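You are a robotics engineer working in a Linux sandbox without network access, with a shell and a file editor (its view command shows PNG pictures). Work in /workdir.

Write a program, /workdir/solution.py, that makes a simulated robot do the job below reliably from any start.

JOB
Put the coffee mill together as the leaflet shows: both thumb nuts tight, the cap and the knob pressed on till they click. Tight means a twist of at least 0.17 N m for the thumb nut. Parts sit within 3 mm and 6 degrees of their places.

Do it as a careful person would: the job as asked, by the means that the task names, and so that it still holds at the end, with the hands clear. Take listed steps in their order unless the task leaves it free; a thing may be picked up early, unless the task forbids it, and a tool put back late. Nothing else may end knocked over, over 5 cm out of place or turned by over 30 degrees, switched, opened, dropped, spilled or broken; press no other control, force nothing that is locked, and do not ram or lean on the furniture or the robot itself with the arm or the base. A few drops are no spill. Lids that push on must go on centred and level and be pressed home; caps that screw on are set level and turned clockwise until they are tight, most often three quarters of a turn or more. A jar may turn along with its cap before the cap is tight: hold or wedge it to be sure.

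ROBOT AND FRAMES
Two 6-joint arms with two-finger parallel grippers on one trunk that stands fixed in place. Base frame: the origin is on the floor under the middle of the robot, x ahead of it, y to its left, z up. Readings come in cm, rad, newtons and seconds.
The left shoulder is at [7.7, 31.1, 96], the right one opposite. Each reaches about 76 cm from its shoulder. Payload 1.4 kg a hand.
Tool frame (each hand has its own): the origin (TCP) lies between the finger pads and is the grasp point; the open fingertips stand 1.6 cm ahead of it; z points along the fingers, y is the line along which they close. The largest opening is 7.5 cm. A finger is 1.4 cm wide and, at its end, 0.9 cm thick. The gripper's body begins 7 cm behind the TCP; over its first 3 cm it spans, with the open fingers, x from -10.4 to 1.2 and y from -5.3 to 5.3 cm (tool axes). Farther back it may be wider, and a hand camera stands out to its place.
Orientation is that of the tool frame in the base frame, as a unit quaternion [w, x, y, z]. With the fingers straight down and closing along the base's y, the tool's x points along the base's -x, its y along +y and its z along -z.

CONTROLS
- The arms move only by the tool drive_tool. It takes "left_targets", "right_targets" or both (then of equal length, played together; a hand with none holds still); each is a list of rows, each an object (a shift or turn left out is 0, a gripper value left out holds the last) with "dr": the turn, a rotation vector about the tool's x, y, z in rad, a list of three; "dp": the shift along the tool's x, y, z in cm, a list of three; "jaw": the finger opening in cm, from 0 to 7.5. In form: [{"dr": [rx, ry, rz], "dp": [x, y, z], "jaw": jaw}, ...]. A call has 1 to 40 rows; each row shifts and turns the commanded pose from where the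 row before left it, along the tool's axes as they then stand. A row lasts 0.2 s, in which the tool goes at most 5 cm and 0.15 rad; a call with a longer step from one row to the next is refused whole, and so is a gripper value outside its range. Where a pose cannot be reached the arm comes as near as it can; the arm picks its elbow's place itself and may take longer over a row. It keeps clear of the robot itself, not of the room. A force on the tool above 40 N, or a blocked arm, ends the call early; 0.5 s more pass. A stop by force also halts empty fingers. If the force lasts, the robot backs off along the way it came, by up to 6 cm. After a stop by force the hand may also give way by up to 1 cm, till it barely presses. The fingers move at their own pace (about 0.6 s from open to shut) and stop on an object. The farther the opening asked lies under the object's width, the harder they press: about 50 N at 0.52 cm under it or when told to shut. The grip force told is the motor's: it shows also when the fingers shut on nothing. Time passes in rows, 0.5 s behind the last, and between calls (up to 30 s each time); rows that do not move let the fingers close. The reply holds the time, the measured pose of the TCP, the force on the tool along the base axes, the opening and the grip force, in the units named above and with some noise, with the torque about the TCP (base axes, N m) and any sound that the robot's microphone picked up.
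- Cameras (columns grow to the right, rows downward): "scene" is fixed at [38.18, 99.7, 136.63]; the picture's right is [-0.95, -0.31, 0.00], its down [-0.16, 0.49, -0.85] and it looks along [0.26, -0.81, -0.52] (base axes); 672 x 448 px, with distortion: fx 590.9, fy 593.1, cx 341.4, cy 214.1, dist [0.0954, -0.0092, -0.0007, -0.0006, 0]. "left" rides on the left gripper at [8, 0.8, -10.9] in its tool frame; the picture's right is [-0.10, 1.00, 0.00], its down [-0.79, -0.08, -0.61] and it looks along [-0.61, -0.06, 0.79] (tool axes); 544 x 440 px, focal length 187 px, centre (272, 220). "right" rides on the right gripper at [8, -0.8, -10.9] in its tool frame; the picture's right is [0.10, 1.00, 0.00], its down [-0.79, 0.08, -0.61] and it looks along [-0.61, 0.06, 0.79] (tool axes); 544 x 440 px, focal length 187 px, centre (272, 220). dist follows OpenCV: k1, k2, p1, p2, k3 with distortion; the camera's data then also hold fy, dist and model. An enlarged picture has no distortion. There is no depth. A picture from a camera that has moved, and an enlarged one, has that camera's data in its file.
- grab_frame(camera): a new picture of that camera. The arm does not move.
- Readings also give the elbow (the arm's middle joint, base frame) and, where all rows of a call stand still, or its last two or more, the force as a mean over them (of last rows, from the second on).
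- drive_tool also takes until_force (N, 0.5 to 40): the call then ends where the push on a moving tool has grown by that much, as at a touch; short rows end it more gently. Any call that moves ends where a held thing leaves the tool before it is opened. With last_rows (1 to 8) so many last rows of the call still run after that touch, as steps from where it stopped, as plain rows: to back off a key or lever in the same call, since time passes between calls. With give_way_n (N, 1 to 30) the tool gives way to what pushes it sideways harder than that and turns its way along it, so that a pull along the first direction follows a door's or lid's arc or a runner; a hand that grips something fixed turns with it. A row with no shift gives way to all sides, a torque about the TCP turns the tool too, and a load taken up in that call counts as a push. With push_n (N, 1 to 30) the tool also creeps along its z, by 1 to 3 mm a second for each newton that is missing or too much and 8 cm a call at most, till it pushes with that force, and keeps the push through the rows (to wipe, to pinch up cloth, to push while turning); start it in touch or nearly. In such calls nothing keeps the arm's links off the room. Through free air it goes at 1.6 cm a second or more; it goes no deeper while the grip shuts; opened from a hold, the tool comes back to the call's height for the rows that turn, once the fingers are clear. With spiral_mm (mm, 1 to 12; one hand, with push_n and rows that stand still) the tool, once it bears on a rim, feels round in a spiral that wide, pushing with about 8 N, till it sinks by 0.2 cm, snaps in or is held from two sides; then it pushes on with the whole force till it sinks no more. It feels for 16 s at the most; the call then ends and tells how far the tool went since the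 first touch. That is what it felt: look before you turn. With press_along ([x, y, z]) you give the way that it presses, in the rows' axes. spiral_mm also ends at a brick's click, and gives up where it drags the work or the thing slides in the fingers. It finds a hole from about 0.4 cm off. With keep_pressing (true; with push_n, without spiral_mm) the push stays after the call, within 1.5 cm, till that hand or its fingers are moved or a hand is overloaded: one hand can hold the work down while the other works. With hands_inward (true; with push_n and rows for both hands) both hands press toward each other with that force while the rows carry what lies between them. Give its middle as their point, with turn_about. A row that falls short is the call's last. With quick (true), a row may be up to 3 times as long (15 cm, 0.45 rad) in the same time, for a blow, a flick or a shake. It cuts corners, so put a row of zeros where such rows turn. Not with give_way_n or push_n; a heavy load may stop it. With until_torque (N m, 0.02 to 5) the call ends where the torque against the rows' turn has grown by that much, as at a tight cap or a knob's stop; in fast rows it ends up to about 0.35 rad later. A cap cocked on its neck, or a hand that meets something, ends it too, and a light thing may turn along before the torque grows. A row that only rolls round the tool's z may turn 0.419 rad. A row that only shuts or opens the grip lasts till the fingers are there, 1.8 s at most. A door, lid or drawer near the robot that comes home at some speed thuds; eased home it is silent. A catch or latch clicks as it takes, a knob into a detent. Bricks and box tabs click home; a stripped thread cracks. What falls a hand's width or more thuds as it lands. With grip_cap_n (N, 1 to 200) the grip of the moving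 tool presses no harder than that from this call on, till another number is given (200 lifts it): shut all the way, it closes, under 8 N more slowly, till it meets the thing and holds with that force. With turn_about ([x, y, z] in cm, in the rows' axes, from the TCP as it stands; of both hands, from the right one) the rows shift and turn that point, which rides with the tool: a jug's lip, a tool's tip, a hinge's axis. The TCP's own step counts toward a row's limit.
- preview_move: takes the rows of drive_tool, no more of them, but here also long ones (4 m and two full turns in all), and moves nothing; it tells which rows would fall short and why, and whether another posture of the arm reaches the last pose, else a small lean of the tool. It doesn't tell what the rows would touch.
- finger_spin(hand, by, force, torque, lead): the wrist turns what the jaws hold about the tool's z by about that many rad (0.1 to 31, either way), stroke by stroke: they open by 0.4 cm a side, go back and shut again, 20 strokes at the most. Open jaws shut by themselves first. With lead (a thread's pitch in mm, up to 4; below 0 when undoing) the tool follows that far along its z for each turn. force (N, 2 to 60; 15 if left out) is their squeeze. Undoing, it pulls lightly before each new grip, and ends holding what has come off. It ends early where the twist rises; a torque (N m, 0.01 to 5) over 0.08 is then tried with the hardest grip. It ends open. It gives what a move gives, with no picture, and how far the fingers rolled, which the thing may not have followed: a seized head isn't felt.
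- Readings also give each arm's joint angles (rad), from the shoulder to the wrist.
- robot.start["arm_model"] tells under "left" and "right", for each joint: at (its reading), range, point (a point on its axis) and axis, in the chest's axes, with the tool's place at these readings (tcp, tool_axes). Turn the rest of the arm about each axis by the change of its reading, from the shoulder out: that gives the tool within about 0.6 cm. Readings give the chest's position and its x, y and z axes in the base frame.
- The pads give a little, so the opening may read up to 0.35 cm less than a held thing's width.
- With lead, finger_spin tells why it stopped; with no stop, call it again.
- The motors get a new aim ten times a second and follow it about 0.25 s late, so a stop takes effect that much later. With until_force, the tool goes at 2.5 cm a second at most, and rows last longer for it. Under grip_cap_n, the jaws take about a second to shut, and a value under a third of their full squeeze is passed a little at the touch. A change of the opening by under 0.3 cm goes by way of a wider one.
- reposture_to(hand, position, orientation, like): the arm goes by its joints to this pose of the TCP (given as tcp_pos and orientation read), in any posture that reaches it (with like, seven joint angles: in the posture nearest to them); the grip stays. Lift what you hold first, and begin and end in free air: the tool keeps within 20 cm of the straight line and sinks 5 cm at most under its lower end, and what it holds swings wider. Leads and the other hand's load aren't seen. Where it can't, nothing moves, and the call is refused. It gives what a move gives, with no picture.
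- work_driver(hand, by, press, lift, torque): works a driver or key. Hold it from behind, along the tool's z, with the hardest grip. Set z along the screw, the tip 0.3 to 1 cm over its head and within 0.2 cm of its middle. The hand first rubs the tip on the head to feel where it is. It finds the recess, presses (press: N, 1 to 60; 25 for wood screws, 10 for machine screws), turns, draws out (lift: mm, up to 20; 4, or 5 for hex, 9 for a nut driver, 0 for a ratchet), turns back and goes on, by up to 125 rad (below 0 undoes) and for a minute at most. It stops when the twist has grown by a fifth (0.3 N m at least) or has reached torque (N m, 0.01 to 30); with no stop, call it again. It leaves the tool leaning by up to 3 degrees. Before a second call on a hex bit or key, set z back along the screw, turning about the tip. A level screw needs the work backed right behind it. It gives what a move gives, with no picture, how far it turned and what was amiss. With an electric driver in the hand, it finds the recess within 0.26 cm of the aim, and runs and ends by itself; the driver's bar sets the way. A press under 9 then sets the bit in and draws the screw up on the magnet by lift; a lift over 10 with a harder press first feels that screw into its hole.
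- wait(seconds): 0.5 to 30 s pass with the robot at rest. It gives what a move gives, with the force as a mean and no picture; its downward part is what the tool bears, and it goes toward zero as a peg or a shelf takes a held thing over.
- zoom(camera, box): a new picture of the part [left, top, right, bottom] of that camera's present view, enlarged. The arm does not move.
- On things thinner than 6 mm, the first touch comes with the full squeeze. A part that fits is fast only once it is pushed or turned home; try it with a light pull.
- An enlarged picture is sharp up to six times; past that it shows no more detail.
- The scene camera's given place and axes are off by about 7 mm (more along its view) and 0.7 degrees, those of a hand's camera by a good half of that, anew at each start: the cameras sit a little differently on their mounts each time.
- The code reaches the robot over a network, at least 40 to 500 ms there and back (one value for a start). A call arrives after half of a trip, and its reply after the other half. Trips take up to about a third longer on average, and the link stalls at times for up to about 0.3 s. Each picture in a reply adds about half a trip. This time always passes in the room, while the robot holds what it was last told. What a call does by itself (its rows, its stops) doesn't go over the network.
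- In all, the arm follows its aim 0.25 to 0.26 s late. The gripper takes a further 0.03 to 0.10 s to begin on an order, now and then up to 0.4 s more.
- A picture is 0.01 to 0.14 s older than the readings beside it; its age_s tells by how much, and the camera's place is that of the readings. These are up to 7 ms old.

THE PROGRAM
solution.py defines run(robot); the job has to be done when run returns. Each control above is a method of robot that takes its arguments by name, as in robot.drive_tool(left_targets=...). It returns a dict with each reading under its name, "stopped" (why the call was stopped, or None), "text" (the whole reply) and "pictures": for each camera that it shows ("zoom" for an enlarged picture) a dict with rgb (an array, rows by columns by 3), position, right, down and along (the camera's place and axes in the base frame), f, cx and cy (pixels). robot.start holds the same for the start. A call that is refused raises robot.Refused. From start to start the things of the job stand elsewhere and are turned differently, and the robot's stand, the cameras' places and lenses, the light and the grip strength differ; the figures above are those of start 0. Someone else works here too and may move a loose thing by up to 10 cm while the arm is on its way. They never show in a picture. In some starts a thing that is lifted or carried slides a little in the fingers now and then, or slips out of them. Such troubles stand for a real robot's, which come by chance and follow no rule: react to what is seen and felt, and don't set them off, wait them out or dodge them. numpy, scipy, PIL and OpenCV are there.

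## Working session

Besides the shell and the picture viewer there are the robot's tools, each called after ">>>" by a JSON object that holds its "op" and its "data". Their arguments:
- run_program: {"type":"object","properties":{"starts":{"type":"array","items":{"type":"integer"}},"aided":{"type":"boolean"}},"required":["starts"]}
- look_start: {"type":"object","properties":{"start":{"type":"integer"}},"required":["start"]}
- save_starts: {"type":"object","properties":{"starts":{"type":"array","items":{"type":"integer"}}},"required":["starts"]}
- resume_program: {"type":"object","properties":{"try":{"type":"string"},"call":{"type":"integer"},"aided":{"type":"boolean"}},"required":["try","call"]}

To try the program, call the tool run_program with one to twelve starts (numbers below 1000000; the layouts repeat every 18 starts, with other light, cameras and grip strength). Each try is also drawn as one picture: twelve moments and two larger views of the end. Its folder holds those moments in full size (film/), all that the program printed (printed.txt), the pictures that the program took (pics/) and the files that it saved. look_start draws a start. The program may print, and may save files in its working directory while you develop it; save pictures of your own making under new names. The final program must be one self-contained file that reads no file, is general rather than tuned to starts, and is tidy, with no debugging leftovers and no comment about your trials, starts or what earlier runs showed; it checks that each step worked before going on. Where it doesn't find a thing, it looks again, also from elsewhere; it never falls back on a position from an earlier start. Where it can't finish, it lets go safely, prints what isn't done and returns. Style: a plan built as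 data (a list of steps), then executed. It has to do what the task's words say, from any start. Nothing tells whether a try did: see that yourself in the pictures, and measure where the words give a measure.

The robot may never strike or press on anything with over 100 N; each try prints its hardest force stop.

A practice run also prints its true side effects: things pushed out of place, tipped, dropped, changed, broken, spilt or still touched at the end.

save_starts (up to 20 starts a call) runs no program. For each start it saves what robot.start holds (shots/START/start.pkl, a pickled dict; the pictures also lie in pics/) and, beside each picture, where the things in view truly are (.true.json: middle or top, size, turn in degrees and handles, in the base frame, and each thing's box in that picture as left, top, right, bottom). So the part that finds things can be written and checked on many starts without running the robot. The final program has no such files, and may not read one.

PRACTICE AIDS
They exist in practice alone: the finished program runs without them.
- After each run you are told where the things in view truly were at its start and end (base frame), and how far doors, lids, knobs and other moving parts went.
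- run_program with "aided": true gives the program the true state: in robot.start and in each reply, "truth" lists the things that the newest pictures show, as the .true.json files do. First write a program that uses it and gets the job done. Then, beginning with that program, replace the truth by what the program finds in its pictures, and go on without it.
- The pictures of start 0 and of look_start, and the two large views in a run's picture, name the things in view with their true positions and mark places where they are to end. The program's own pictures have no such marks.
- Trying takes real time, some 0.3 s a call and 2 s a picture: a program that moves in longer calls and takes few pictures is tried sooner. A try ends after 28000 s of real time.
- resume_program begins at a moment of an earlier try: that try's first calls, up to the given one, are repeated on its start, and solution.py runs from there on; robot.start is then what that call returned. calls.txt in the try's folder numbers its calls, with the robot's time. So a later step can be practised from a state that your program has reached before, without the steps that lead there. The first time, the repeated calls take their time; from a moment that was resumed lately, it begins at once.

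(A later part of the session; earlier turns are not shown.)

View /workdir/runs/032_start114/film.png

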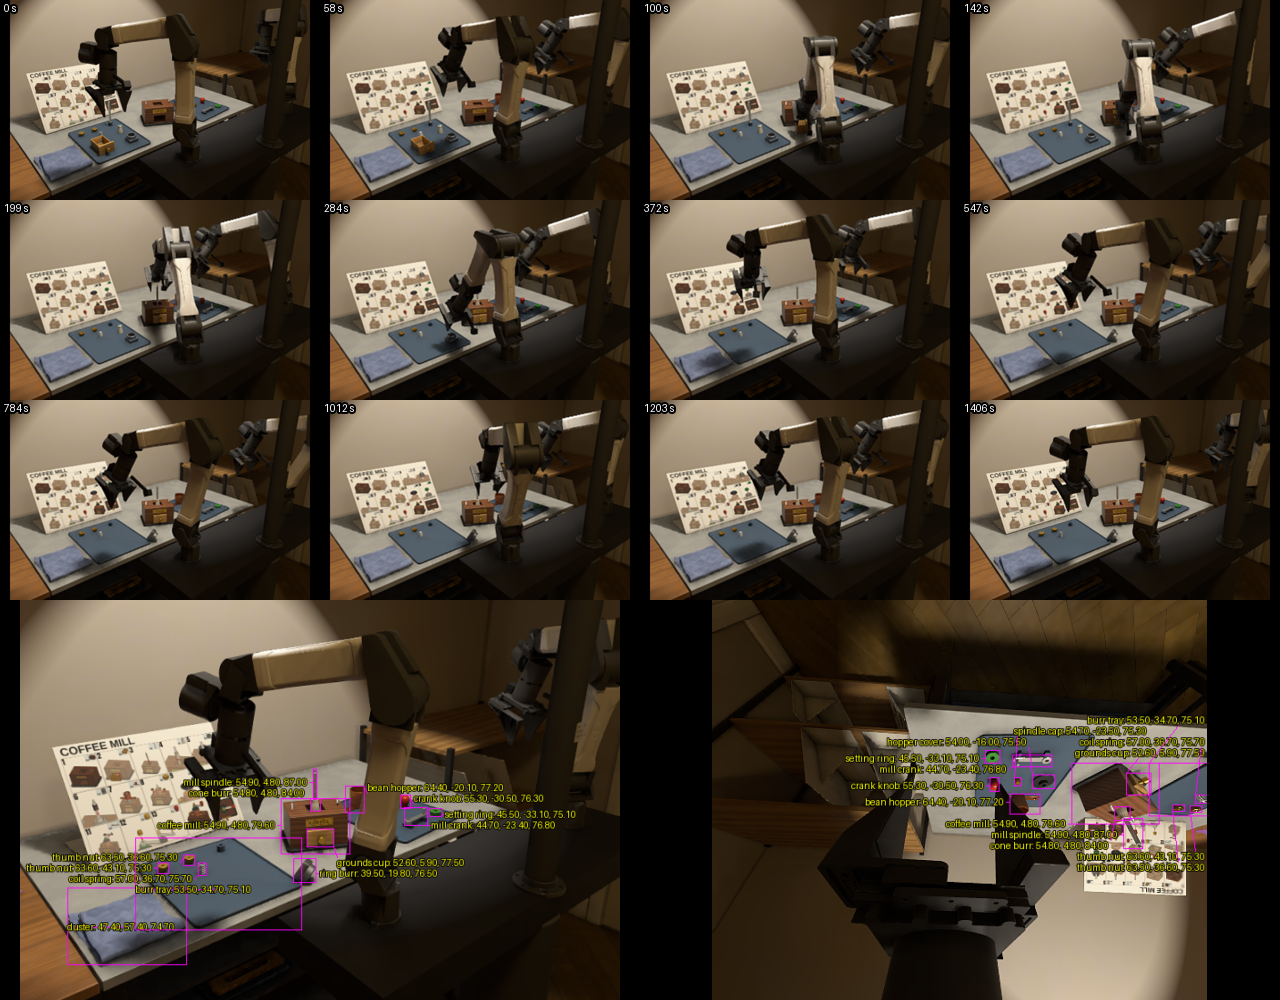

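```bash
cd /workdir && cat src/e_search.py src/f_bench.py src/h_scout.py
```

```text
# ---------------------------------------------------------------- finding things in a picture

def level_grid(middle, radius, step):
    a = np.arange(-radius, radius + 1e-6, step)
    return np.stack(np.meshgrid(a, a, [0.0]), -1).reshape(-1, 3) + middle


def hues(colours):
    return np.log((colours[..., [0, 2]] + 4) / (colours[..., 1:2] + 4))


def search(picture, shape, spots, turns, slack, others=(), keep=6):
    """The poses, among all spots and turns, at which the shape's edges find most support; the best first."""
    probe, found = Body("probe", shape), []
    cells = np.unique(np.floor((spots - spots.min(0)) / 14), axis=0, return_inverse=True)[1].ravel() if len(spots) else []
    for cell in set(cells):
        group = spots[cells == cell]
        middle = group[np.argmin(np.linalg.norm(group - group.mean(0), axis=1))]
        for turn in turns:
            probe.T = shape.resting(middle, turn)
            outline = Outline(picture, probe, others, 70)
            if len(outline) > 12:
                scores = outline.scores(group - middle, slack)
                for _ in range(3):
                    best = np.argmax(scores)
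                    found.append((scores[best], shifted(probe.T, group[best] - middle)))
                    scores[np.linalg.norm(group - group[best], axis=1) < 3 * slack] = 0
    chosen = []
    for _, T in sorted(found, key=lambda entry: -entry[0]):
        if len(chosen) < keep and all(size_of(gap_between(T, other), shape.reach) > 4 * slack for other in chosen):
            chosen.append(T)
    return chosen


def yaws(middle, span, step):
    """Turns about the vertical, in degrees."""
    return [rot(UP * angle * DEG) for angle in np.arange(middle - span / 2, middle + span / 2, step)]


def in_sight(eye, points, screens):
    """Those of the points that none of the screens hides from the eye."""
    for screen in screens:
        back = inv(screen.world)
        points = points[~screen.shape.hides(apply(back, eye), apply(back, points))]
    return points


def share_in_sight(eye, part, screens):
    """How much of that side of a part which faces the eye is not hidden by other things."""
    facing = in_sight(eye, apply(part.world, part.kind.skin), [part])
    return len(in_sight(eye, facing, screens)) / max(len(facing), 1)


def colour_gap(picture, part, others):
    """How far the colour seen on a part is from that of its kind."""
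    uv = picture.project(in_sight(picture.camera.place, apply(part.world, part.kind.skin), {part, *others}))
    uv = uv[picture.inside(uv)]
    if len(uv) < 5:
        return math.inf
    return part.kind.colour_gap(np.median(hues(picture.read(picture.smooth, uv[None])[0]), axis=0))


# ---------------------------------------------------------------- what is known about the work bench

GOOD_MATCH, FAIR_MATCH = 0.68, 0.55
COLOUR_TOLERANCE = 0.25


class Part(Body):
    def __init__(self, kind, T):
        super().__init__(kind.name, kind.shape, T)
        self.kind, self.width = kind, kind.width
        self.seat = None    # the seat that it is in, or on its way into
        self.toppled = lean_of(T) > 30 * DEG
        self.seen_from = T[:3, 3] + UP
        self.clicked = False


class Bench:
    """The mill, the trays and the parts, as the hand cameras have seen them."""

    def __init__(self, robot):
        self.left, self.right = self.arms = Arm(robot, "left"), Arm(robot, "right")
        self.left.other, self.right.other = self.right, self.left
        self.mill, self.trays, self.parts, self.stands = None, [], [], []

    @property
    def solids(self):
        return [self.mill] * bool(self.mill) + self.parts + self.stands

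    @property
    def screens(self):
        """Everything that may hide something from a camera."""
        return self.solids + [body for arm in self.arms for body in (arm.fingers, arm.palm)]

    def on_floor(self, spots):
        """The spots moved up or down on to the mill, tray or table beneath them."""
        spots = np.array(spots, float).reshape(-1, 3)
        spots[:, 2] = TABLE
        for tray in self.trays:
            spots[(np.abs(apply(inv(tray.world), spots)) < TRAY.high)[:, :2].all(1), 2] += TRAY_FLOOR
        spots[(np.abs(apply(inv(self.mill.T), spots))[:, :2] < (7.5, 5.5)).all(1), 2] += MILL_TOP
        return spots

    def beside_mill(self, arm):
        return self.mill.place + (0, math.copysign(27, arm.base[1]), 0)

    def place_camera(self, arm):
        """Finds from the sight of its own fingers where a camera sits on its hand."""
        picture, nominal = arm.picture(apply(arm.T, (0, 0, -1.0)), 4.6), arm.mount
        shifts = np.vstack([level_grid(UP * z, 1.2, 0.15) for z in np.arange(-1.6, 1.7, 0.2)])
        scores = Outline(picture, arm.fingers, [arm.palm], 120).scores(shifts @ arm.T[:3, :3].T, 0.1)
        arm.camera.T = shifted(nominal, -shifts[np.argmax(scores)])
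        fit = Fit([(picture, arm.fingers)], {arm.camera: (nominal, spread([0.4, 0.4, 0.6], 0.3))}, [arm.palm])
        if fit.match(arm.fingers) < FAIR_MATCH:
            arm.camera.T = nominal
            raise Trouble(f"the {arm.side} camera does not make out its fingers")

    def find_mill(self, arm):
        """Searches the whole view for the mill. The first sight of it fixes the frame for both arms."""
        picture, prior, screens = arm.picture(), arm.prior(), [arm.fingers, arm.palm]
        spots = level_grid((arm.base[0] + 48, 0, TABLE), 36, 0.6)
        spots = spots[picture.inside(picture.project(spots), 30) & (np.abs(spots[:, 0] - arm.base[0] - 48) < 22)]
        probe = Body("mill", MILL)

        def attempt():
            priors = {arm.tool: prior, probe: (probe.T, spread([5, 5, 0.01], [0.01, 0.01, 10]))}
            for width in (1.6, 0.5):
                fit = Fit([(picture, probe)], priors, screens, width)
            return fit.match(probe), fit

        if best_of(probe, search(picture, MILL, spots, yaws(-90, 110, 8), 0.7, screens, 8), attempt, [arm.tool])[0] < 0.62:
            arm.tool.T = prior[0]
            raise Trouble("the mill is not to be seen")
        self.mill = self.mill or Body("mill", MILL, pose(probe.place, yaw_of(probe.T)))
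        arm.tool.T = self.mill.T @ inv(probe.T) @ arm.T
        arm.learn(Fit([(picture, self.mill)], {arm.tool: prior}, screens))
        self.focus_on_mill(arm)

    def focus_on_mill(self, arm):
        arm.learn(Fit([(arm.picture(self.mill.place + 6 * UP, 10), self.mill)], {arm.tool: arm.prior()}, self.screens))

    def orient(self, arm):
        """Takes a picture and learns from the mill and the trays in it where the hand truly is, and if the mill has shifted."""
        picture, prior, mill = arm.picture(), arm.prior(), self.mill.T
        marks, doubt = [self.mill] + self.trays, np.linalg.inv(prior[1])
        width = float(np.clip(2 * math.sqrt(doubt[:3, :3].trace() + 400 * doubt[3:, 3:].trace()), 0.5, 2.0))
        rng, results = np.random.default_rng(0), []

        def attempt(tool, place, band, freedom=1.0):
            arm.tool.T, self.mill.T = tool, place
            priors = {arm.tool: prior, self.mill: (place, spread([0.03 * freedom] * 2 + [1e-4], [1e-4, 1e-4, 0.3 * freedom]))}
            for band in [band] + [0.4] * (band > 0.9 or bool(results)):
                fit = Fit([(picture, mark) for mark in marks], priors, self.screens, band)
            worst = min([fit.match(mark) for mark in marks if sum(map(len, fit.support.get(mark, []))) > 100], default=1)
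            results.append((fit.match(*marks) - max(0.0, FAIR_MATCH - worst) - 0.1 * (freedom > 1), fit, arm.T, self.mill.T))
            return results[-1][0]

        guesses = [prior[0] @ from_twist(1.5 * bool(k) * rng.multivariate_normal(np.zeros(6), doubt)) for k in range(12)]
        if not any(attempt(tool, mill, width + 0.1 * k) > GOOD_MATCH for k, tool in enumerate(guesses)) and self.trays:
            arm.tool.T = prior[0]
            if max(result[0] for result in results) < 0.6:
                turns = yaws(yaw_of(mill) / DEG, 64, 8)
                for place in search(picture, MILL, level_grid(mill[:3, 3], 12, 0.6), turns, 0.7, [arm.fingers, arm.palm], 4):
                    attempt(prior[0], place, 1.6, 40)
        score, fit, arm.tool.T, self.mill.T = max(results, key=lambda result: result[0])
        if score < 0.5:
            arm.tool.T, self.mill.T = prior[0], mill
            raise Trouble(f"the {arm.side} camera does not make out the mill and the trays")
        arm.learn(fit)
        return picture

    def find_tray(self, arm):
        """Searches the arm's side of the mill for a tray."""
        picture = self.orient(arm)
        spots = level_grid(self.beside_mill(arm), 12, 0.5)
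        spots = spots[picture.inside(picture.project(spots), 80)]
        tray = Body("tray", TRAY)

        def attempt():
            for width in (1.2, 0.4):
                fit = Fit([(picture, tray), (picture, self.mill)],
                          {arm.tool: arm.prior(), tray: (tray.T, spread([2, 2, 0.01], [0.01, 0.01, 5]))}, self.screens, width)
            arm.tool.T = arm.prior()[0]
            return fit.match(tray), fit

        if best_of(tray, search(picture, TRAY, spots, yaws(-90, 70, 2.5), 0.5, self.screens, 5), attempt)[0] < 0.62:
            raise Trouble(f"no tray is to be seen on the {arm.side}")
        tray.T = pose((*tray.place[:2], TABLE), yaw_of(tray.T))
        self.trays.append(tray)
        return tray

    def fit_resting(self, part, picture, width):
        """Fits a part that rests on a level floor; tells how well its edges and its colour agree."""
        turn = [2, 2, 10] if part.toppled else [0.1, 2 if part.name == "crank" else 0.1, 10 if part.kind.period else 0.01]
        axes = np.kron(np.eye(2), part.T[:3, :3] if part.toppled else np.eye(3))
        fit = Fit([(picture, part)], {part: (part.T, axes.T @ spread([0.6, 0.6, width / 6], turn) @ axes)}, self.screens, width)
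        return fit.match(part) - 2 * max(0.0, colour_gap(picture, part, self.screens) - COLOUR_TOLERANCE), fit

    def candidates(self, kind, lean, picture, middle, radius):
        """The few likeliest poses round a place for a part whose axis leans by so many degrees, as parts."""
        shape = kind.shape
        period = 360 if lean % 180 else kind.period * (kind.name not in ("spindle", "cone burr"))
        slack = 0.3 if period and shape.reach > 4 else 0.17
        turns = [leaning(yaw, lean * DEG) for yaw in np.arange(0, max(period, 1) * DEG, 1.6 * slack / shape.reach)]
        spots = self.on_floor(level_grid(middle, radius, 1.3 * slack))
        if kind.name == "crank":
            spots = np.vstack([spots, spots + UP])
        uv = picture.project(spots + apply(shape.resting(0 * UP, turns[0]), shape.middle))
        keep = picture.inside(uv, 5)
        keep &= kind.colour_gap(hues(picture.smooth[tuple(np.clip(uv, 0, picture.size - 1).astype(int).T[::-1])])) < 2.7 * COLOUR_TOLERANCE
        keep &= picture.near_edge(uv, 0.6 * min(shape.high - shape.low) * picture.f / norm(middle - picture.camera.place))
        others = [body for body in self.solids if body.name != kind.name + " stand"]
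        for body in others:
            keep &= body.shape.distance(apply(inv(body.world), spots + 0.6 * UP)) > 0.5
        parts = [Part(kind, T) for T in search(picture, shape, spots[keep], turns, slack, self.screens, 10)]
        parts = [part for part in parts if share_in_sight(picture.camera.place, part, self.screens) > 0.55][:6]
        scores = {part: self.fit_resting(part, picture, 2 * slack)[0] for part in parts}
        parts = [part for part in parts if scores[part] > 0.5
                 and all(body.shape.distance(apply(inv(body.world) @ part.T, [shape.middle])) > 0.1 for body in others)]
        return sorted(parts, key=scores.get, reverse=True)[:3]

    def find_part(self, arm, kind, leans, picture, middle, radius):
        """Searches round a place for a part not yet known, and checks it in enlarged pictures."""
        scores = {}
        for lean in leans:
            for part in self.candidates(kind, lean, picture, middle, radius):
                if (score := self.examine(arm, part, 0.3, range(0, 360, 30) if lean % 180 else (0,))) > FAIR_MATCH:
                    scores[part] = score - 0.08 * part.toppled
                    break
        part = max(scores, key=scores.get, default=None)
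        if part:
            part.seen_from = arm.camera.place
            self.add(part)
        return part

    def add(self, part):
        """Notes a part and, at the first sight of it, the stand that it has on its tray."""
        self.parts.append(part)
        if part.name in STANDS and not any(stand.name == part.name + " stand" for stand in self.stands):
            self.stands.append(Body(part.name + " stand", STANDS[part.name], part.T))

    def examine(self, arm, part, width, angles=(0,)):
        """Fits a resting part to an enlarged picture of it, trying it turned by each of the angles (degrees)."""
        first, middle = part.T, apply(part.T, part.shape.middle)
        picture = arm.picture(middle, part.shape.reach + 0.6)
        if part.name in ("spindle", "cone burr") and not part.toppled:
            angles = 0, 30, -30
        starts = [turned(first, angle * DEG * UP, middle) for angle in angles]
        score, _ = best_of(part, starts, lambda: self.fit_resting(part, picture, width))
        part.T = min(part.kind.twins(part.T), key=lambda twin: norm(gap_between(first, twin)[3:]))
        return score


# ---------------------------------------------------------------- looking round

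class Scout(Planner):
    """Takes the cameras to where they can find things."""

    asides = 0, 25, -25     # degrees; each search begins from another of these sides

    def get_bearings(self):
        """Finds the cameras on the hands, then the mill, a tray on each side of it and the parts on the trays."""
        for arm in self.arms:
            side = np.sign(arm.base[1])
            views = [tool_pose((x, side * y, 101), -side * heading * DEG, tilt * DEG)
                     for x, y, heading, tilt in ((36, 22, 15, 25), (32, 26, 30, 32), (33, 15, 0, 32), (38, 32, 45, 25))]
            self.try_views(arm, views, lambda: (self.place_camera(arm), self.find_mill(arm)))
        for arm in self.arms:
            middle = self.beside_mill(arm)
            views = [self.viewpoint(arm, middle, arm.azimuth(middle) + aside * DEG, distance, 32, 30)
                     for aside, distance in ((0, 30), (25, 32), (-25, 32), (0, 24))]
            self.try_views(arm, views, lambda: self.find_tray(arm))
        self.look_round(lambda: not self.missing(), at_first=True)

    def try_views(self, arm, views, action):
        for attempt, view in enumerate(views, 1):
            try:
                self.travel(arm, view, OPEN)
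                return action()
            except Trouble:
                if attempt == len(views):
                    raise

    def missing(self):
        return [kind for kind in KINDS.values() for _ in range(kind.count - sum(part.kind is kind for part in self.parts))]

    def look_over(self, arm, middle, aside, at_first):
        """Searches the bench round a place for the parts whose places are not known. At first they all stand upright."""
        view = self.viewpoint(arm, middle, arm.azimuth(middle) + aside * DEG, 28, 31, 30)
        if size_of(gap_between(arm.T, view)) > 6:
            self.travel(arm, view, OPEN)
        self.orient(arm)
        picture = arm.picture(middle + 3 * UP, 17)
        picture.camera = Body("camera", None, arm.camera.world)
        for kind in self.missing():
            self.find_part(arm, kind, (0,) if at_first else (0, *kind.leans), picture, middle, 17)

    def look_round(self, done, at_first=False):
        """Looks over the trays from several sides, then over the table round them, till done tells that it is enough."""
        places = [(arm, tray.place, aside) for aside in self.asides for arm, tray in zip(self.arms, self.trays)]
        self.asides = self.asides[1:] + self.asides[:1]
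        if not at_first:
            places += [(arm, self.mill.place + (ahead, math.copysign(out, arm.base[1]), 0), 0)
                       for ahead, out in ((-10, 8), (-8, 40), (10, 12)) for arm in self.arms]
        for place in places:
            if done():
                break
            with contextlib.suppress(Trouble):
                self.look_over(*place, at_first)

    def find(self, kind):
        """A loose part of the kind, looked for from more and more places if none is known."""
        def loose():
            return [part for part in self.parts if part.kind is kind and not part.seat]

        if not loose():
            self.look_round(loose)
        if not loose():
            raise Trouble(f"the {kind.name} is nowhere to be seen")
        return loose()[0]
```

```bash
cd /workdir && cat src/i_hands.py src/k_steps.py src/z_run.py
```

```text
# ---------------------------------------------------------------- handling parts

GRIP_FORCE = 40


def carrying(arm, T):
    """The tool pose that has the held part at T."""
    return T @ inv(arm.held.T)


class Handler(Scout):
    """Picks parts up, keeps track of them in the fingers and puts them down."""

    def reach_for(self, arm, part, hold, jaw):
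        """Brings the open fingers round a part, looking at it once more on the way."""
        self.travel(arm, poised(part.T @ hold), OPEN if not part.seat else jaw)
        self.orient(arm)
        first, ray = part.T, unit(part.place - part.seen_from)
        for depth in (0, 0.9, -0.9, 1.8, -1.8):
            part.T = shifted(first, depth * ray)
            if self.examine(arm, part, 0.6) > (GOOD_MATCH - 0.05 if depth else 0.5):
                break
        else:
            part.T = first
            if not part.seat:
                self.parts.remove(part)
            raise Trouble(f"the {part.name} is not where it was")
        target = part.T @ hold
        arm.move(shifted(backed(target, 1.5), 0.5 * UP), jaw=jaw, step=2)
        arm.move(shifted(target, 0.1 * UP), step=0.7)
        arm.settle(target, 0.2, 0.13, 1.5, apply(arm.T, FINGER_CORNER))

    def grip(self, part, grasp):
        arm, part.T, part.width = grasp.arm, grasp.source, part.kind.width_in(grasp.hold)
        self.reach_for(arm, part, grasp.hold, grasp.jaw)
        if not -0.6 < arm.shut(GRIP_FORCE) - part.width < 0.35:
            arm.open(grasp.jaw)
            self.withdraw(arm)
            raise Trouble(f"the fingers did not get hold of the {part.name}")
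        part.attach(arm.tool)
        arm.held = part
        part.T = shifted(part.T, (0, -apply(part.T @ grasp.hold, FINGER_PAD)[1], 0))

    def pick(self, part, grasp):
        self.grip(part, grasp)
        grasp.arm.move(shifted(grasp.arm.T, LIFT), step=1.2)
        self.inspect(grasp.arm)

    @staticmethod
    def in_hand(part, slide):
        """What is known of a held part: the pads centre it and keep it parallel, but it may slide and swing between them."""
        about = part.T @ pose(part.kind.grip)
        to_tool = np.kron(np.eye(2), part.T[:3, :3])
        to_tool[:3, 3:] = np.cross(np.eye(3), about[:3, 3] - part.T[:3, 3]).T @ part.T[:3, :3]
        return part.T, to_tool.T @ spread([slide, 0.06, slide], [2, 10 * slide, 2]) @ to_tool

    def inspect(self, arm):
        """Finds from an enlarged picture how the part sits in the fingers, unless other things hide it."""
        part, first = arm.held, arm.held.T
        if share_in_sight(arm.camera.place, part, [body for body in self.solids if body is not part]) < 0.6:
            return
        picture = arm.picture(apply(part.world, part.shape.middle), part.shape.reach + 0.8)
        down = unit(-arm.T[2, :3] * (1, 0, 1))
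        ahead, grip = np.cross((0, 1, 0), down), apply(first, part.kind.grip)

        def attempt():
            moved = part.T is not first
            fit = Fit([(picture, part)], {part: self.in_hand(part, 0.25)}, self.screens, 0.35)
            return fit.match(part) - 0.03 * moved, fit

        slides = [0 * down, 0.45 * down, 0.9 * down, -0.5 * down, 0.6 * ahead, -0.6 * ahead]
        starts = [shifted(turned(first, (0, swing * DEG, 0), grip), slide) for slide in slides for swing in (0, 12, -12)]
        starts += [T for swing in (0, 6, -6) for T in part.kind.swung(turned(first, (0, swing * DEG, 0), grip))[1:]]
        best_of(part, [first] + starts[1:], attempt)

    def release(self, arm):
        part, arm.held = arm.held, None
        arm.relax()
        part.attach(None)
        arm.follow([arm.T], part.width + SNUG, free=False)
        self.withdraw(arm)

    @staticmethod
    def withdraw(arm):
        """Draws the open fingers back, or out by another way if they are caught."""
        for way in (-arm.T[:3, 2], UP, arm.T[:3, 1], -arm.T[:3, 1], -arm.T[:3, 2]):
            first = arm.T
            arm.move(shifted(first, 1.5 * way), step=0.8, free=False)
            if gap_between(first, arm.T)[:3] @ way > 0.5 or not arm.strained:
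                break
            arm.relax()
        else:
            raise Caught(f"the {arm.side} hand is caught")
        arm.move(shifted(backed(arm.T, 2.5), UP))
        arm.open()

    def put_down(self, arm, T):
        """Sets the held part down and looks at it; one that had toppled may end up any way round, and is searched for anew."""
        part = arm.held
        self.travel(arm, carrying(arm, shifted(T, LIFT)))
        self.orient(arm)
        self.inspect(arm)
        arm.move(carrying(arm, shifted(T, 0.4 * UP)), step=1)
        arm.settle(carrying(arm, shifted(T, 0.4 * UP)), 0.5, 0.3, 1.5, part.place)
        arm.follow([carrying(arm, shifted(T, 0.15 * UP)), carrying(arm, T)], free=False, push=-(1.5 + part.kind.weight) * UP)
        self.release(arm)
        if not part.toppled:
            part.T = pose(self.on_floor(part.place)[0], yaw_of(part.T))
            self.orient(arm)
        if part.toppled or self.examine(arm, part, 0.5) < 0.5:
            self.parts.remove(part)

    def has_room(self, part, T):
        return self.room(part.kind.skin, [shifted(T, 0.2 * UP)], self.obstacles(part)).min() > 0.15

    def set_aside(self, arm):
        """Puts the held part down wherever there is room for it and for the hand."""
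        part, obstacles = arm.held, self.obstacles(arm.held)
        stance = part.world[:3, :3] if part.toppled else np.eye(3)
        for spot in self.free_spots(part, self.arms):
            poses = [T for turn in yaws(0, 360, 15) if self.has_room(part, T := part.shape.resting(spot, turn @ stance))]
            comforts = [self.comfort(arm, [carrying(arm, shifted(T, rise)) for rise in (0.3 * UP, LIFT)],
                                     part.width + SNUG, obstacles) for T in poses]
            if max(comforts, default=-math.inf) > -2:
                return self.put_down(arm, poses[np.argmax(comforts)])
        raise Trouble(f"there is no room to put the {part.name} down")

    def relay(self, part, poses, goals=None):
        """Moves a part to the first of the poses that a hand can take it to, and another on to one of the goals; tells if it did."""
        sources = self.ways_to_lift(part, part.T)
        for T in poses:
            grasp = self.has_room(part, T) and self.best_grasp(sources, self.ways_to_lift(part, T, sources))
            if grasp and (goals is None or self.ways_to_lift(part, T, goals)):
                self.pick(part, grasp)
                self.put_down(grasp.arm, grasp.goal)
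                return True
        return False

    def stand_up(self, part):
        """Turns a toppled part as far upright as a hand can, near the robot, and lets it tip on to its foot."""
        places = [(spot, arm.azimuth(spot) + turn * DEG) for arm in self.arms for spot in self.free_spots(part, [arm])[:4]
                  for turn in (0, 180)]
        leans = np.arange(lean_of(part.T) / DEG - 70, lean_of(part.T) / DEG, 5).clip(0)
        poses = [part.shape.resting(spot, leaning(heading, lean * DEG)) for lean in leans for spot, heading in places]
        if not self.relay(part, poses + self.waystations(part)):
            self.parts.remove(part)
            raise Trouble(f"no hand can stand the {part.name} up")

    def waystations(self, part):
        """Poses on the trays for a part that one hand passes to the other, or takes anew from another side."""
        if part.toppled:
            return [part.shape.resting(spot, leaning(arm.azimuth(spot) + turn * DEG, lean_of(part.T))) for arm in self.arms
                    for spot in self.free_spots(part, [arm])[:8] for turn in (0, 30, -30, 60, -60)]
        spots = self.free_spots(part, self.arms)[:12] if part.name != "spindle" else []
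        return [pose(spot, yaw_of(part.T) + turn * DEG) for spot in spots for turn in (0, 35, -35, 70, -70)[:5 if part.kind.period > 90 else 1]]

    def fetch(self, kind, goal, way_out):
        """Gets a part into a hand that can also take it to a goal, first standing it up or moving it nearer if need be."""
        for _ in range(6):
            part = self.find(kind)
            if part.toppled and kind.name != "spindle":
                self.stand_up(part)
                continue
            sources = self.ways_to_lift(part, part.T)
            for picky in (True, False):
                goals = self.ways_to_hold(part, goal, way_out, SNUG, picky)
                if grasp := self.best_grasp(sources, goals):
                    self.pick(part, grasp)
                    return grasp.arm
                if goals and self.relay(part, self.waystations(part), goals):
                    break
            else:
                self.parts.remove(part)
                break
        raise Trouble(f"no hand can take the {kind.name} to its place")


# ---------------------------------------------------------------- the kinds of step

PITCH = 0.08            # of the studs' thread
TURNING_JAW = 3.15      # the opening with which the fingers swing back round a nut
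TIGHT = 0.17            # N m
TWIST_OF_JOINTS = 0.07  # what the joints' friction adds to the twist that is read
NUT_HOLD = finger_pose(FINGER_CORNER, np.array([0.2, 0, 0.75]), 0, 60 * DEG)


class NutTurner:
    """The hand that has most room to swing round a thumb nut on its stud, between a high and a low heading."""

    def __init__(self, bench, seat):
        self.bench, self.seat, self.nut = bench, seat, bench.part_in(seat)
        place, obstacles = bench.at(seat, 0)[:3, 3], bench.obstacles(self.nut)
        strokes = [(arm, *bench.stroke(arm, place, NUT_HOLD, TURNING_JAW, obstacles)) for arm in bench.arms]
        self.arm, high, low = max(strokes, key=lambda stroke: stroke[1] - stroke[2])
        if high - low < 20 * DEG:
            raise Trouble("no hand has room to turn the thumb nut")
        spare = max(0.0, high - low - 84 * DEG) / 2
        self.high, self.low, self.middle = high - spare, low + spare, (high + low) / 2

    @property
    def advance(self):
        return PITCH * (self.high - self.low) / (2 * math.pi)

    @property
    def left(self):
        return self.bench.distance(self.nut, self.seat)

    def tool(self, heading):
        return pose(self.bench.at(self.seat, max(self.left, 0))[:3, 3], heading) @ NUT_HOLD

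    def miss(self, heading):
        return norm(gap_between(self.arm.T, self.tool(heading), self.nut.place + UP)[:3])

    def swing(self, end, rate=0.14, **options):
        start = heading_of(self.arm.T)
        headings = start + (end - start) * eased(int(abs(end - start) / rate) + 1)
        self.arm.follow([self.tool(heading) for heading in headings], free=False, **options)
        if self.arm.jaw < self.nut.kind.width - 0.6 or self.miss(end) > 1.8:
            raise Trouble("the fingers came off the thumb nut")

    def swing_back(self, look=False):
        self.swing(self.high, jaw=TURNING_JAW, jaw_first=True)
        self.arm.resync()
        if look:
            self.gauge()
        if self.miss(self.high) > 0.33:
            self.arm.settle(self.tool(self.high), 0.25, 0.2, 3, self.nut.place + UP, tries=3)

    def gauge(self):
        """Measures how high the nut between the fingers is, and where the hand is."""
        bench, arm, nut = self.bench, self.arm, self.nut
        pictures = arm.picture(), arm.picture(nut.place + UP, 3.2)
        nut.T = bench.at(self.seat, self.left)
        priors = {arm.tool: arm.prior(), nut: (nut.T, spread([0.02, 0.02, 0.1], 0.5))}
        arm.learn(Fit(list(itertools.product(pictures, (bench.mill, nut))), priors, bench.screens, 0.45))

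    def approach(self):
        self.bench.make_way(self.arm, [self.tool(heading) for heading in (self.high, self.middle, self.low)])
        self.nut.T = pose(self.nut.place, self.middle)
        self.bench.reach_for(self.arm, self.nut, NUT_HOLD, TURNING_JAW)

    def run_down(self):
        """Some strokes with a light grip, bearing down till the thread has caught; tells whether the nut got stiff."""
        for count in range(int(np.clip((self.left - 0.05) / self.advance, 2, 8))):
            self.swing_back(look=not count)
            try:
                self.swing(self.low, jaw=0, jaw_first=True, grip_cap_n=12, push=-1.5 * UP * (self.left > 0.47))
            except Slipped:
                return True
            self.nut.T = shifted(self.nut.T, -self.advance * UP)
            if self.miss(self.low) > 0.6 and self.high - self.low > 45 * DEG:
                self.low += 6 * DEG
            if self.arm.twist(self.nut.place) > 0.15:
                return True
        return False

    def pull_tight(self):
        """One slow stroke with a firm grip; tells whether the twist stayed above what is asked."""
        self.swing_back()
        with contextlib.suppress(Slipped):
            self.arm.shut(36)
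        twists = []
        for heading in np.arange(self.high - 6 * DEG, self.low, -6 * DEG):
            with contextlib.suppress(Slipped):
                self.swing(heading, 0.04)
            twists.append(self.arm.twist(self.nut.place) - TWIST_OF_JOINTS)
            if sum(twist > TIGHT for twist in twists) > 4 or twists[-1] > 0.5:
                break
        return sum(twist > TIGHT for twist in twists) > 1

    def leave(self):
        self.arm.relax()
        self.swing(self.middle, jaw=TURNING_JAW, jaw_first=True)
        self.bench.withdraw(self.arm)


class Assembler(Fitter):
    """Each public method is a kind of step. It checks its work, and may be called again after trouble."""

    def fit(self, seat):
        """Puts a part on as far as it slides."""
        part = self.part_in(seat)
        if not part or any(arm.held for arm in self.arms) or not self.within(part, seat, seat.loose):
            arm = self.bring(seat)
            part = arm.held
            if part.kind.period and seat.guide == "spindle":
                self.square_up(arm, seat)
            self.release(arm)
            self.confirm(arm, part, seat, seat.loose)
        if part.name == "spindle":
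            part.T = self.at(seat, 0) @ pose(turn=wrap(yaw_of(inv(self.at(seat, 0)) @ part.T), math.pi / 2))
        if not seat.loose:
            part.attach(self.guide(seat))

    def push_home(self, seat):
        """Pushes the grounds cup in by its knob, with shut fingers."""
        self.fit(seat)
        part, way = self.part_in(seat), self.way(seat)
        home = finger_pose(FINGER_NOSE, apply(self.at(seat, 0), (0, -2.67, 1.6)), yaw_of(self.at(seat, 0)) + math.pi / 2, 44 * DEG)
        out = self.distance(part, seat)
        arm = max(self.arms, key=lambda hand: self.comfort(hand, [home, shifted(home, -way * (out + 2))], 0.4, []))
        self.travel(arm, shifted(home, -way * (out + 2)), 0.4)
        self.orient(arm)
        arm.settle(shifted(home, -way * (out + 1)), 0.2, 0.4, 2, arm.T[:3, 3], way)
        part.T = self.at(seat, self.feed(arm, home, way, 5))
        arm.move(shifted(arm.T, -3 * way + 3 * UP), jaw=OPEN)
        self.confirm(arm, part, seat, 0)
        part.attach(self.mill)

    def press_on(self, seat):
        """Puts a part on its pin and presses harder and harder till it clicks."""
        part = self.part_in(seat)
        if not (part and part.clicked):
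            arm = self.bring(seat)
            part, start = arm.held, arm.T
            for force in range(6, 25, 3):
                arm.follow([start] * 2, free=False, push=-force * UP)
                if part.clicked or self.distance(part, seat) < -1.2:
                    break
            arm.relax()
            if not part.clicked:
                raise Trouble(f"the {part.name} did not click")
        for arm in self.arms:
            if arm.held:
                self.square_up(arm, seat)
                self.release(arm)
        self.confirm(self.nearest_arm(part), part, seat, 0)
        part.attach(self.guide(seat))

    def nearest_arm(self, part):
        return min(self.arms, key=lambda arm: norm(arm.T[:3, 3] - part.place))

    def square_up(self, arm, seat):
        """Leads the spindle, by the part in hand, till it stands upright and square to the mill, the crank along it."""
        spindle = self.mounted("spindle")
        pointer = spindle if seat.part == "cone burr" else self.mounted("crank")
        for _ in range(3 + 5 * (seat.guide == "crank")):
            self.sight(arm, seat)
            error = np.clip(wrap(yaw_of(self.mill.T) - yaw_of(pointer.world)), -0.35, 0.35) * (seat.part != "spindle cap")
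            middle = apply(spindle.world, UP * (arm.held.place - spindle.place))
            aside = (self.mill.place - middle) * (1, 1, 0)
            if abs(error) < (4 if pointer is spindle else 1.5) * DEG and norm(aside) < 0.16:
                return
            arm.move(shifted(turned(arm.T, error * UP, middle), aside), step=0.4, free=False)
            self.straighten()
            spindle.T = spindle.T @ pose(turn=error)

    def tighten(self, seat):
        """Runs a nut down with a light grip, stroke by stroke, then turns it with a firm one till it is tight."""
        self.fit(seat)
        turner = NutTurner(self, seat)
        turner.approach()
        for _ in range(20):
            stiff = turner.run_down()
            turner.gauge()
            if (stiff or turner.left < 0.06) and turner.pull_tight() and turner.left < 0.16 and turner.pull_tight():
                break
        else:
            raise Trouble("the thumb nut does not get tight")
        turner.leave()
        self.confirm(turner.arm, turner.nut, seat, 0)
        turner.nut.attach(self.mill)

    def recover(self, seat, trouble):
        """After trouble, gets the hands into a state from which the step can be tried again."""
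        if "other arm" in str(trouble):
            self.berth += 2
        for arm in self.arms:
            part = arm.held
            if part and (isinstance(trouble, Slipped) or arm.jaw < part.width - 0.6):
                self.release(arm)
                if self.before(part, seat) or part.seat:
                    part.seat = seat
                else:
                    self.parts.remove(part)
            elif part and not part.seat and part.name != "spindle":
                if self.before(part, seat):
                    arm.move(shifted(arm.T, self.way(seat) * (self.distance(part, seat) - seat.clear - 2)), step=1, free=False)
                self.set_aside(arm)
            elif not part and arm.jaw < OPEN - 0.3:
                arm.open(max(arm.jaw, KINDS[seat.part].width + SNUG))
                self.withdraw(arm)
        if (part := self.part_in(seat)) and not any(arm.held for arm in self.arms):
            self.confirm(self.nearest_arm(part), part, seat, seat.clear)

    def stand_down(self):
        """Lets go of anything that is still held, where it is safe, and takes the hands clear."""
        for arm in self.arms:
            with contextlib.suppress(*FAULTS):
                if arm.held and arm.held.seat:
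                    self.release(arm)
                elif arm.held:
                    self.set_aside(arm)
            with contextlib.suppress(*FAULTS):
                self.rest(arm)


# ---------------------------------------------------------------- the plan

ATTEMPTS = 6


def build_plan():
    """The leaflet's pictures in their order, as (kind of step, seat)."""
    cup = Seat("grounds cup", "mill", (0, -5.5, 1.46), clear=8.6, mouth=8.6, loose=4.6, way=(0, 1, 0), nose=(0, 8.6, 1.8))
    nuts = [Seat("thumb nut", "mill", (x, 0, 9.85), clear=1.37, mouth=1.37, loose=0.62) for x in (-STUD_X, STUD_X)]
    return [
        ("fit", cup),
        ("push_home", cup),
        ("fit", Seat("spindle", "mill", (0, 0, 6.1), clear=3.4, mouth=1.8)),
        ("fit", Seat("cone burr", "spindle", (0, 0, 2.12), clear=11.7, mouth=11.7, rock=6)),
        ("fit", Seat("ring burr", "mill", (0, 0, POCKET_FLOOR), clear=12.1, mouth=1.55, rock=3)),
        ("fit", Seat("coil spring", "spindle", (0, 0, 5.7), clear=8.1, mouth=8.1)),
        ("fit", Seat("hopper", "mill", (0, 0, MILL_TOP), clear=10.6, mouth=1.8, rock=1.5)),
        *[(action, nut) for nut in nuts for action in ("fit", "tighten")],
        ("fit", Seat("hopper cover", "spindle", (0, 0, 8.25), clear=5.55, mouth=5.55)),
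        ("fit", Seat("setting ring", "spindle", (0, 0, 10.35), clear=3.45, mouth=3.45)),
        ("fit", Seat("crank", "spindle", (0, 0, 11.55), clear=2.25, mouth=2.25, rock=6)),
        ("press_on", Seat("spindle cap", "spindle", (0, 0, 12.85), clear=0.95, mouth=0.95, loose=0.25)),
        ("press_on", Seat("crank knob", "crank", (CRANK_PIN_X, 0, CRANK_BAR), clear=1.8, mouth=1.8, loose=0.25)),
    ]


def execute(bench, plan):
    """Does the steps in their order, each in a few attempts at most, and strikes those that are done from the plan."""
    failures = 0
    while plan and failures < ATTEMPTS:
        action, seat = plan[0]
        try:
            getattr(bench, action)(seat)
            del plan[0]
            failures = 0
        except FAULTS as trouble:
            print(f"{action} {seat.part}: {trouble}")
            failures += 1
            with contextlib.suppress(*FAULTS):
                bench.recover(seat, trouble)


def run(robot):
    bench, plan = Assembler(robot), build_plan()
    try:
        bench.get_bearings()
        execute(bench, plan)
        bench.stand_down()
    except (Caught, *FAULTS) as trouble:
        print(trouble)
    print("Not done: " + ", ".join(f"{action} {seat.part}" for action, seat in plan) if plan else "The mill is put together.")
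```

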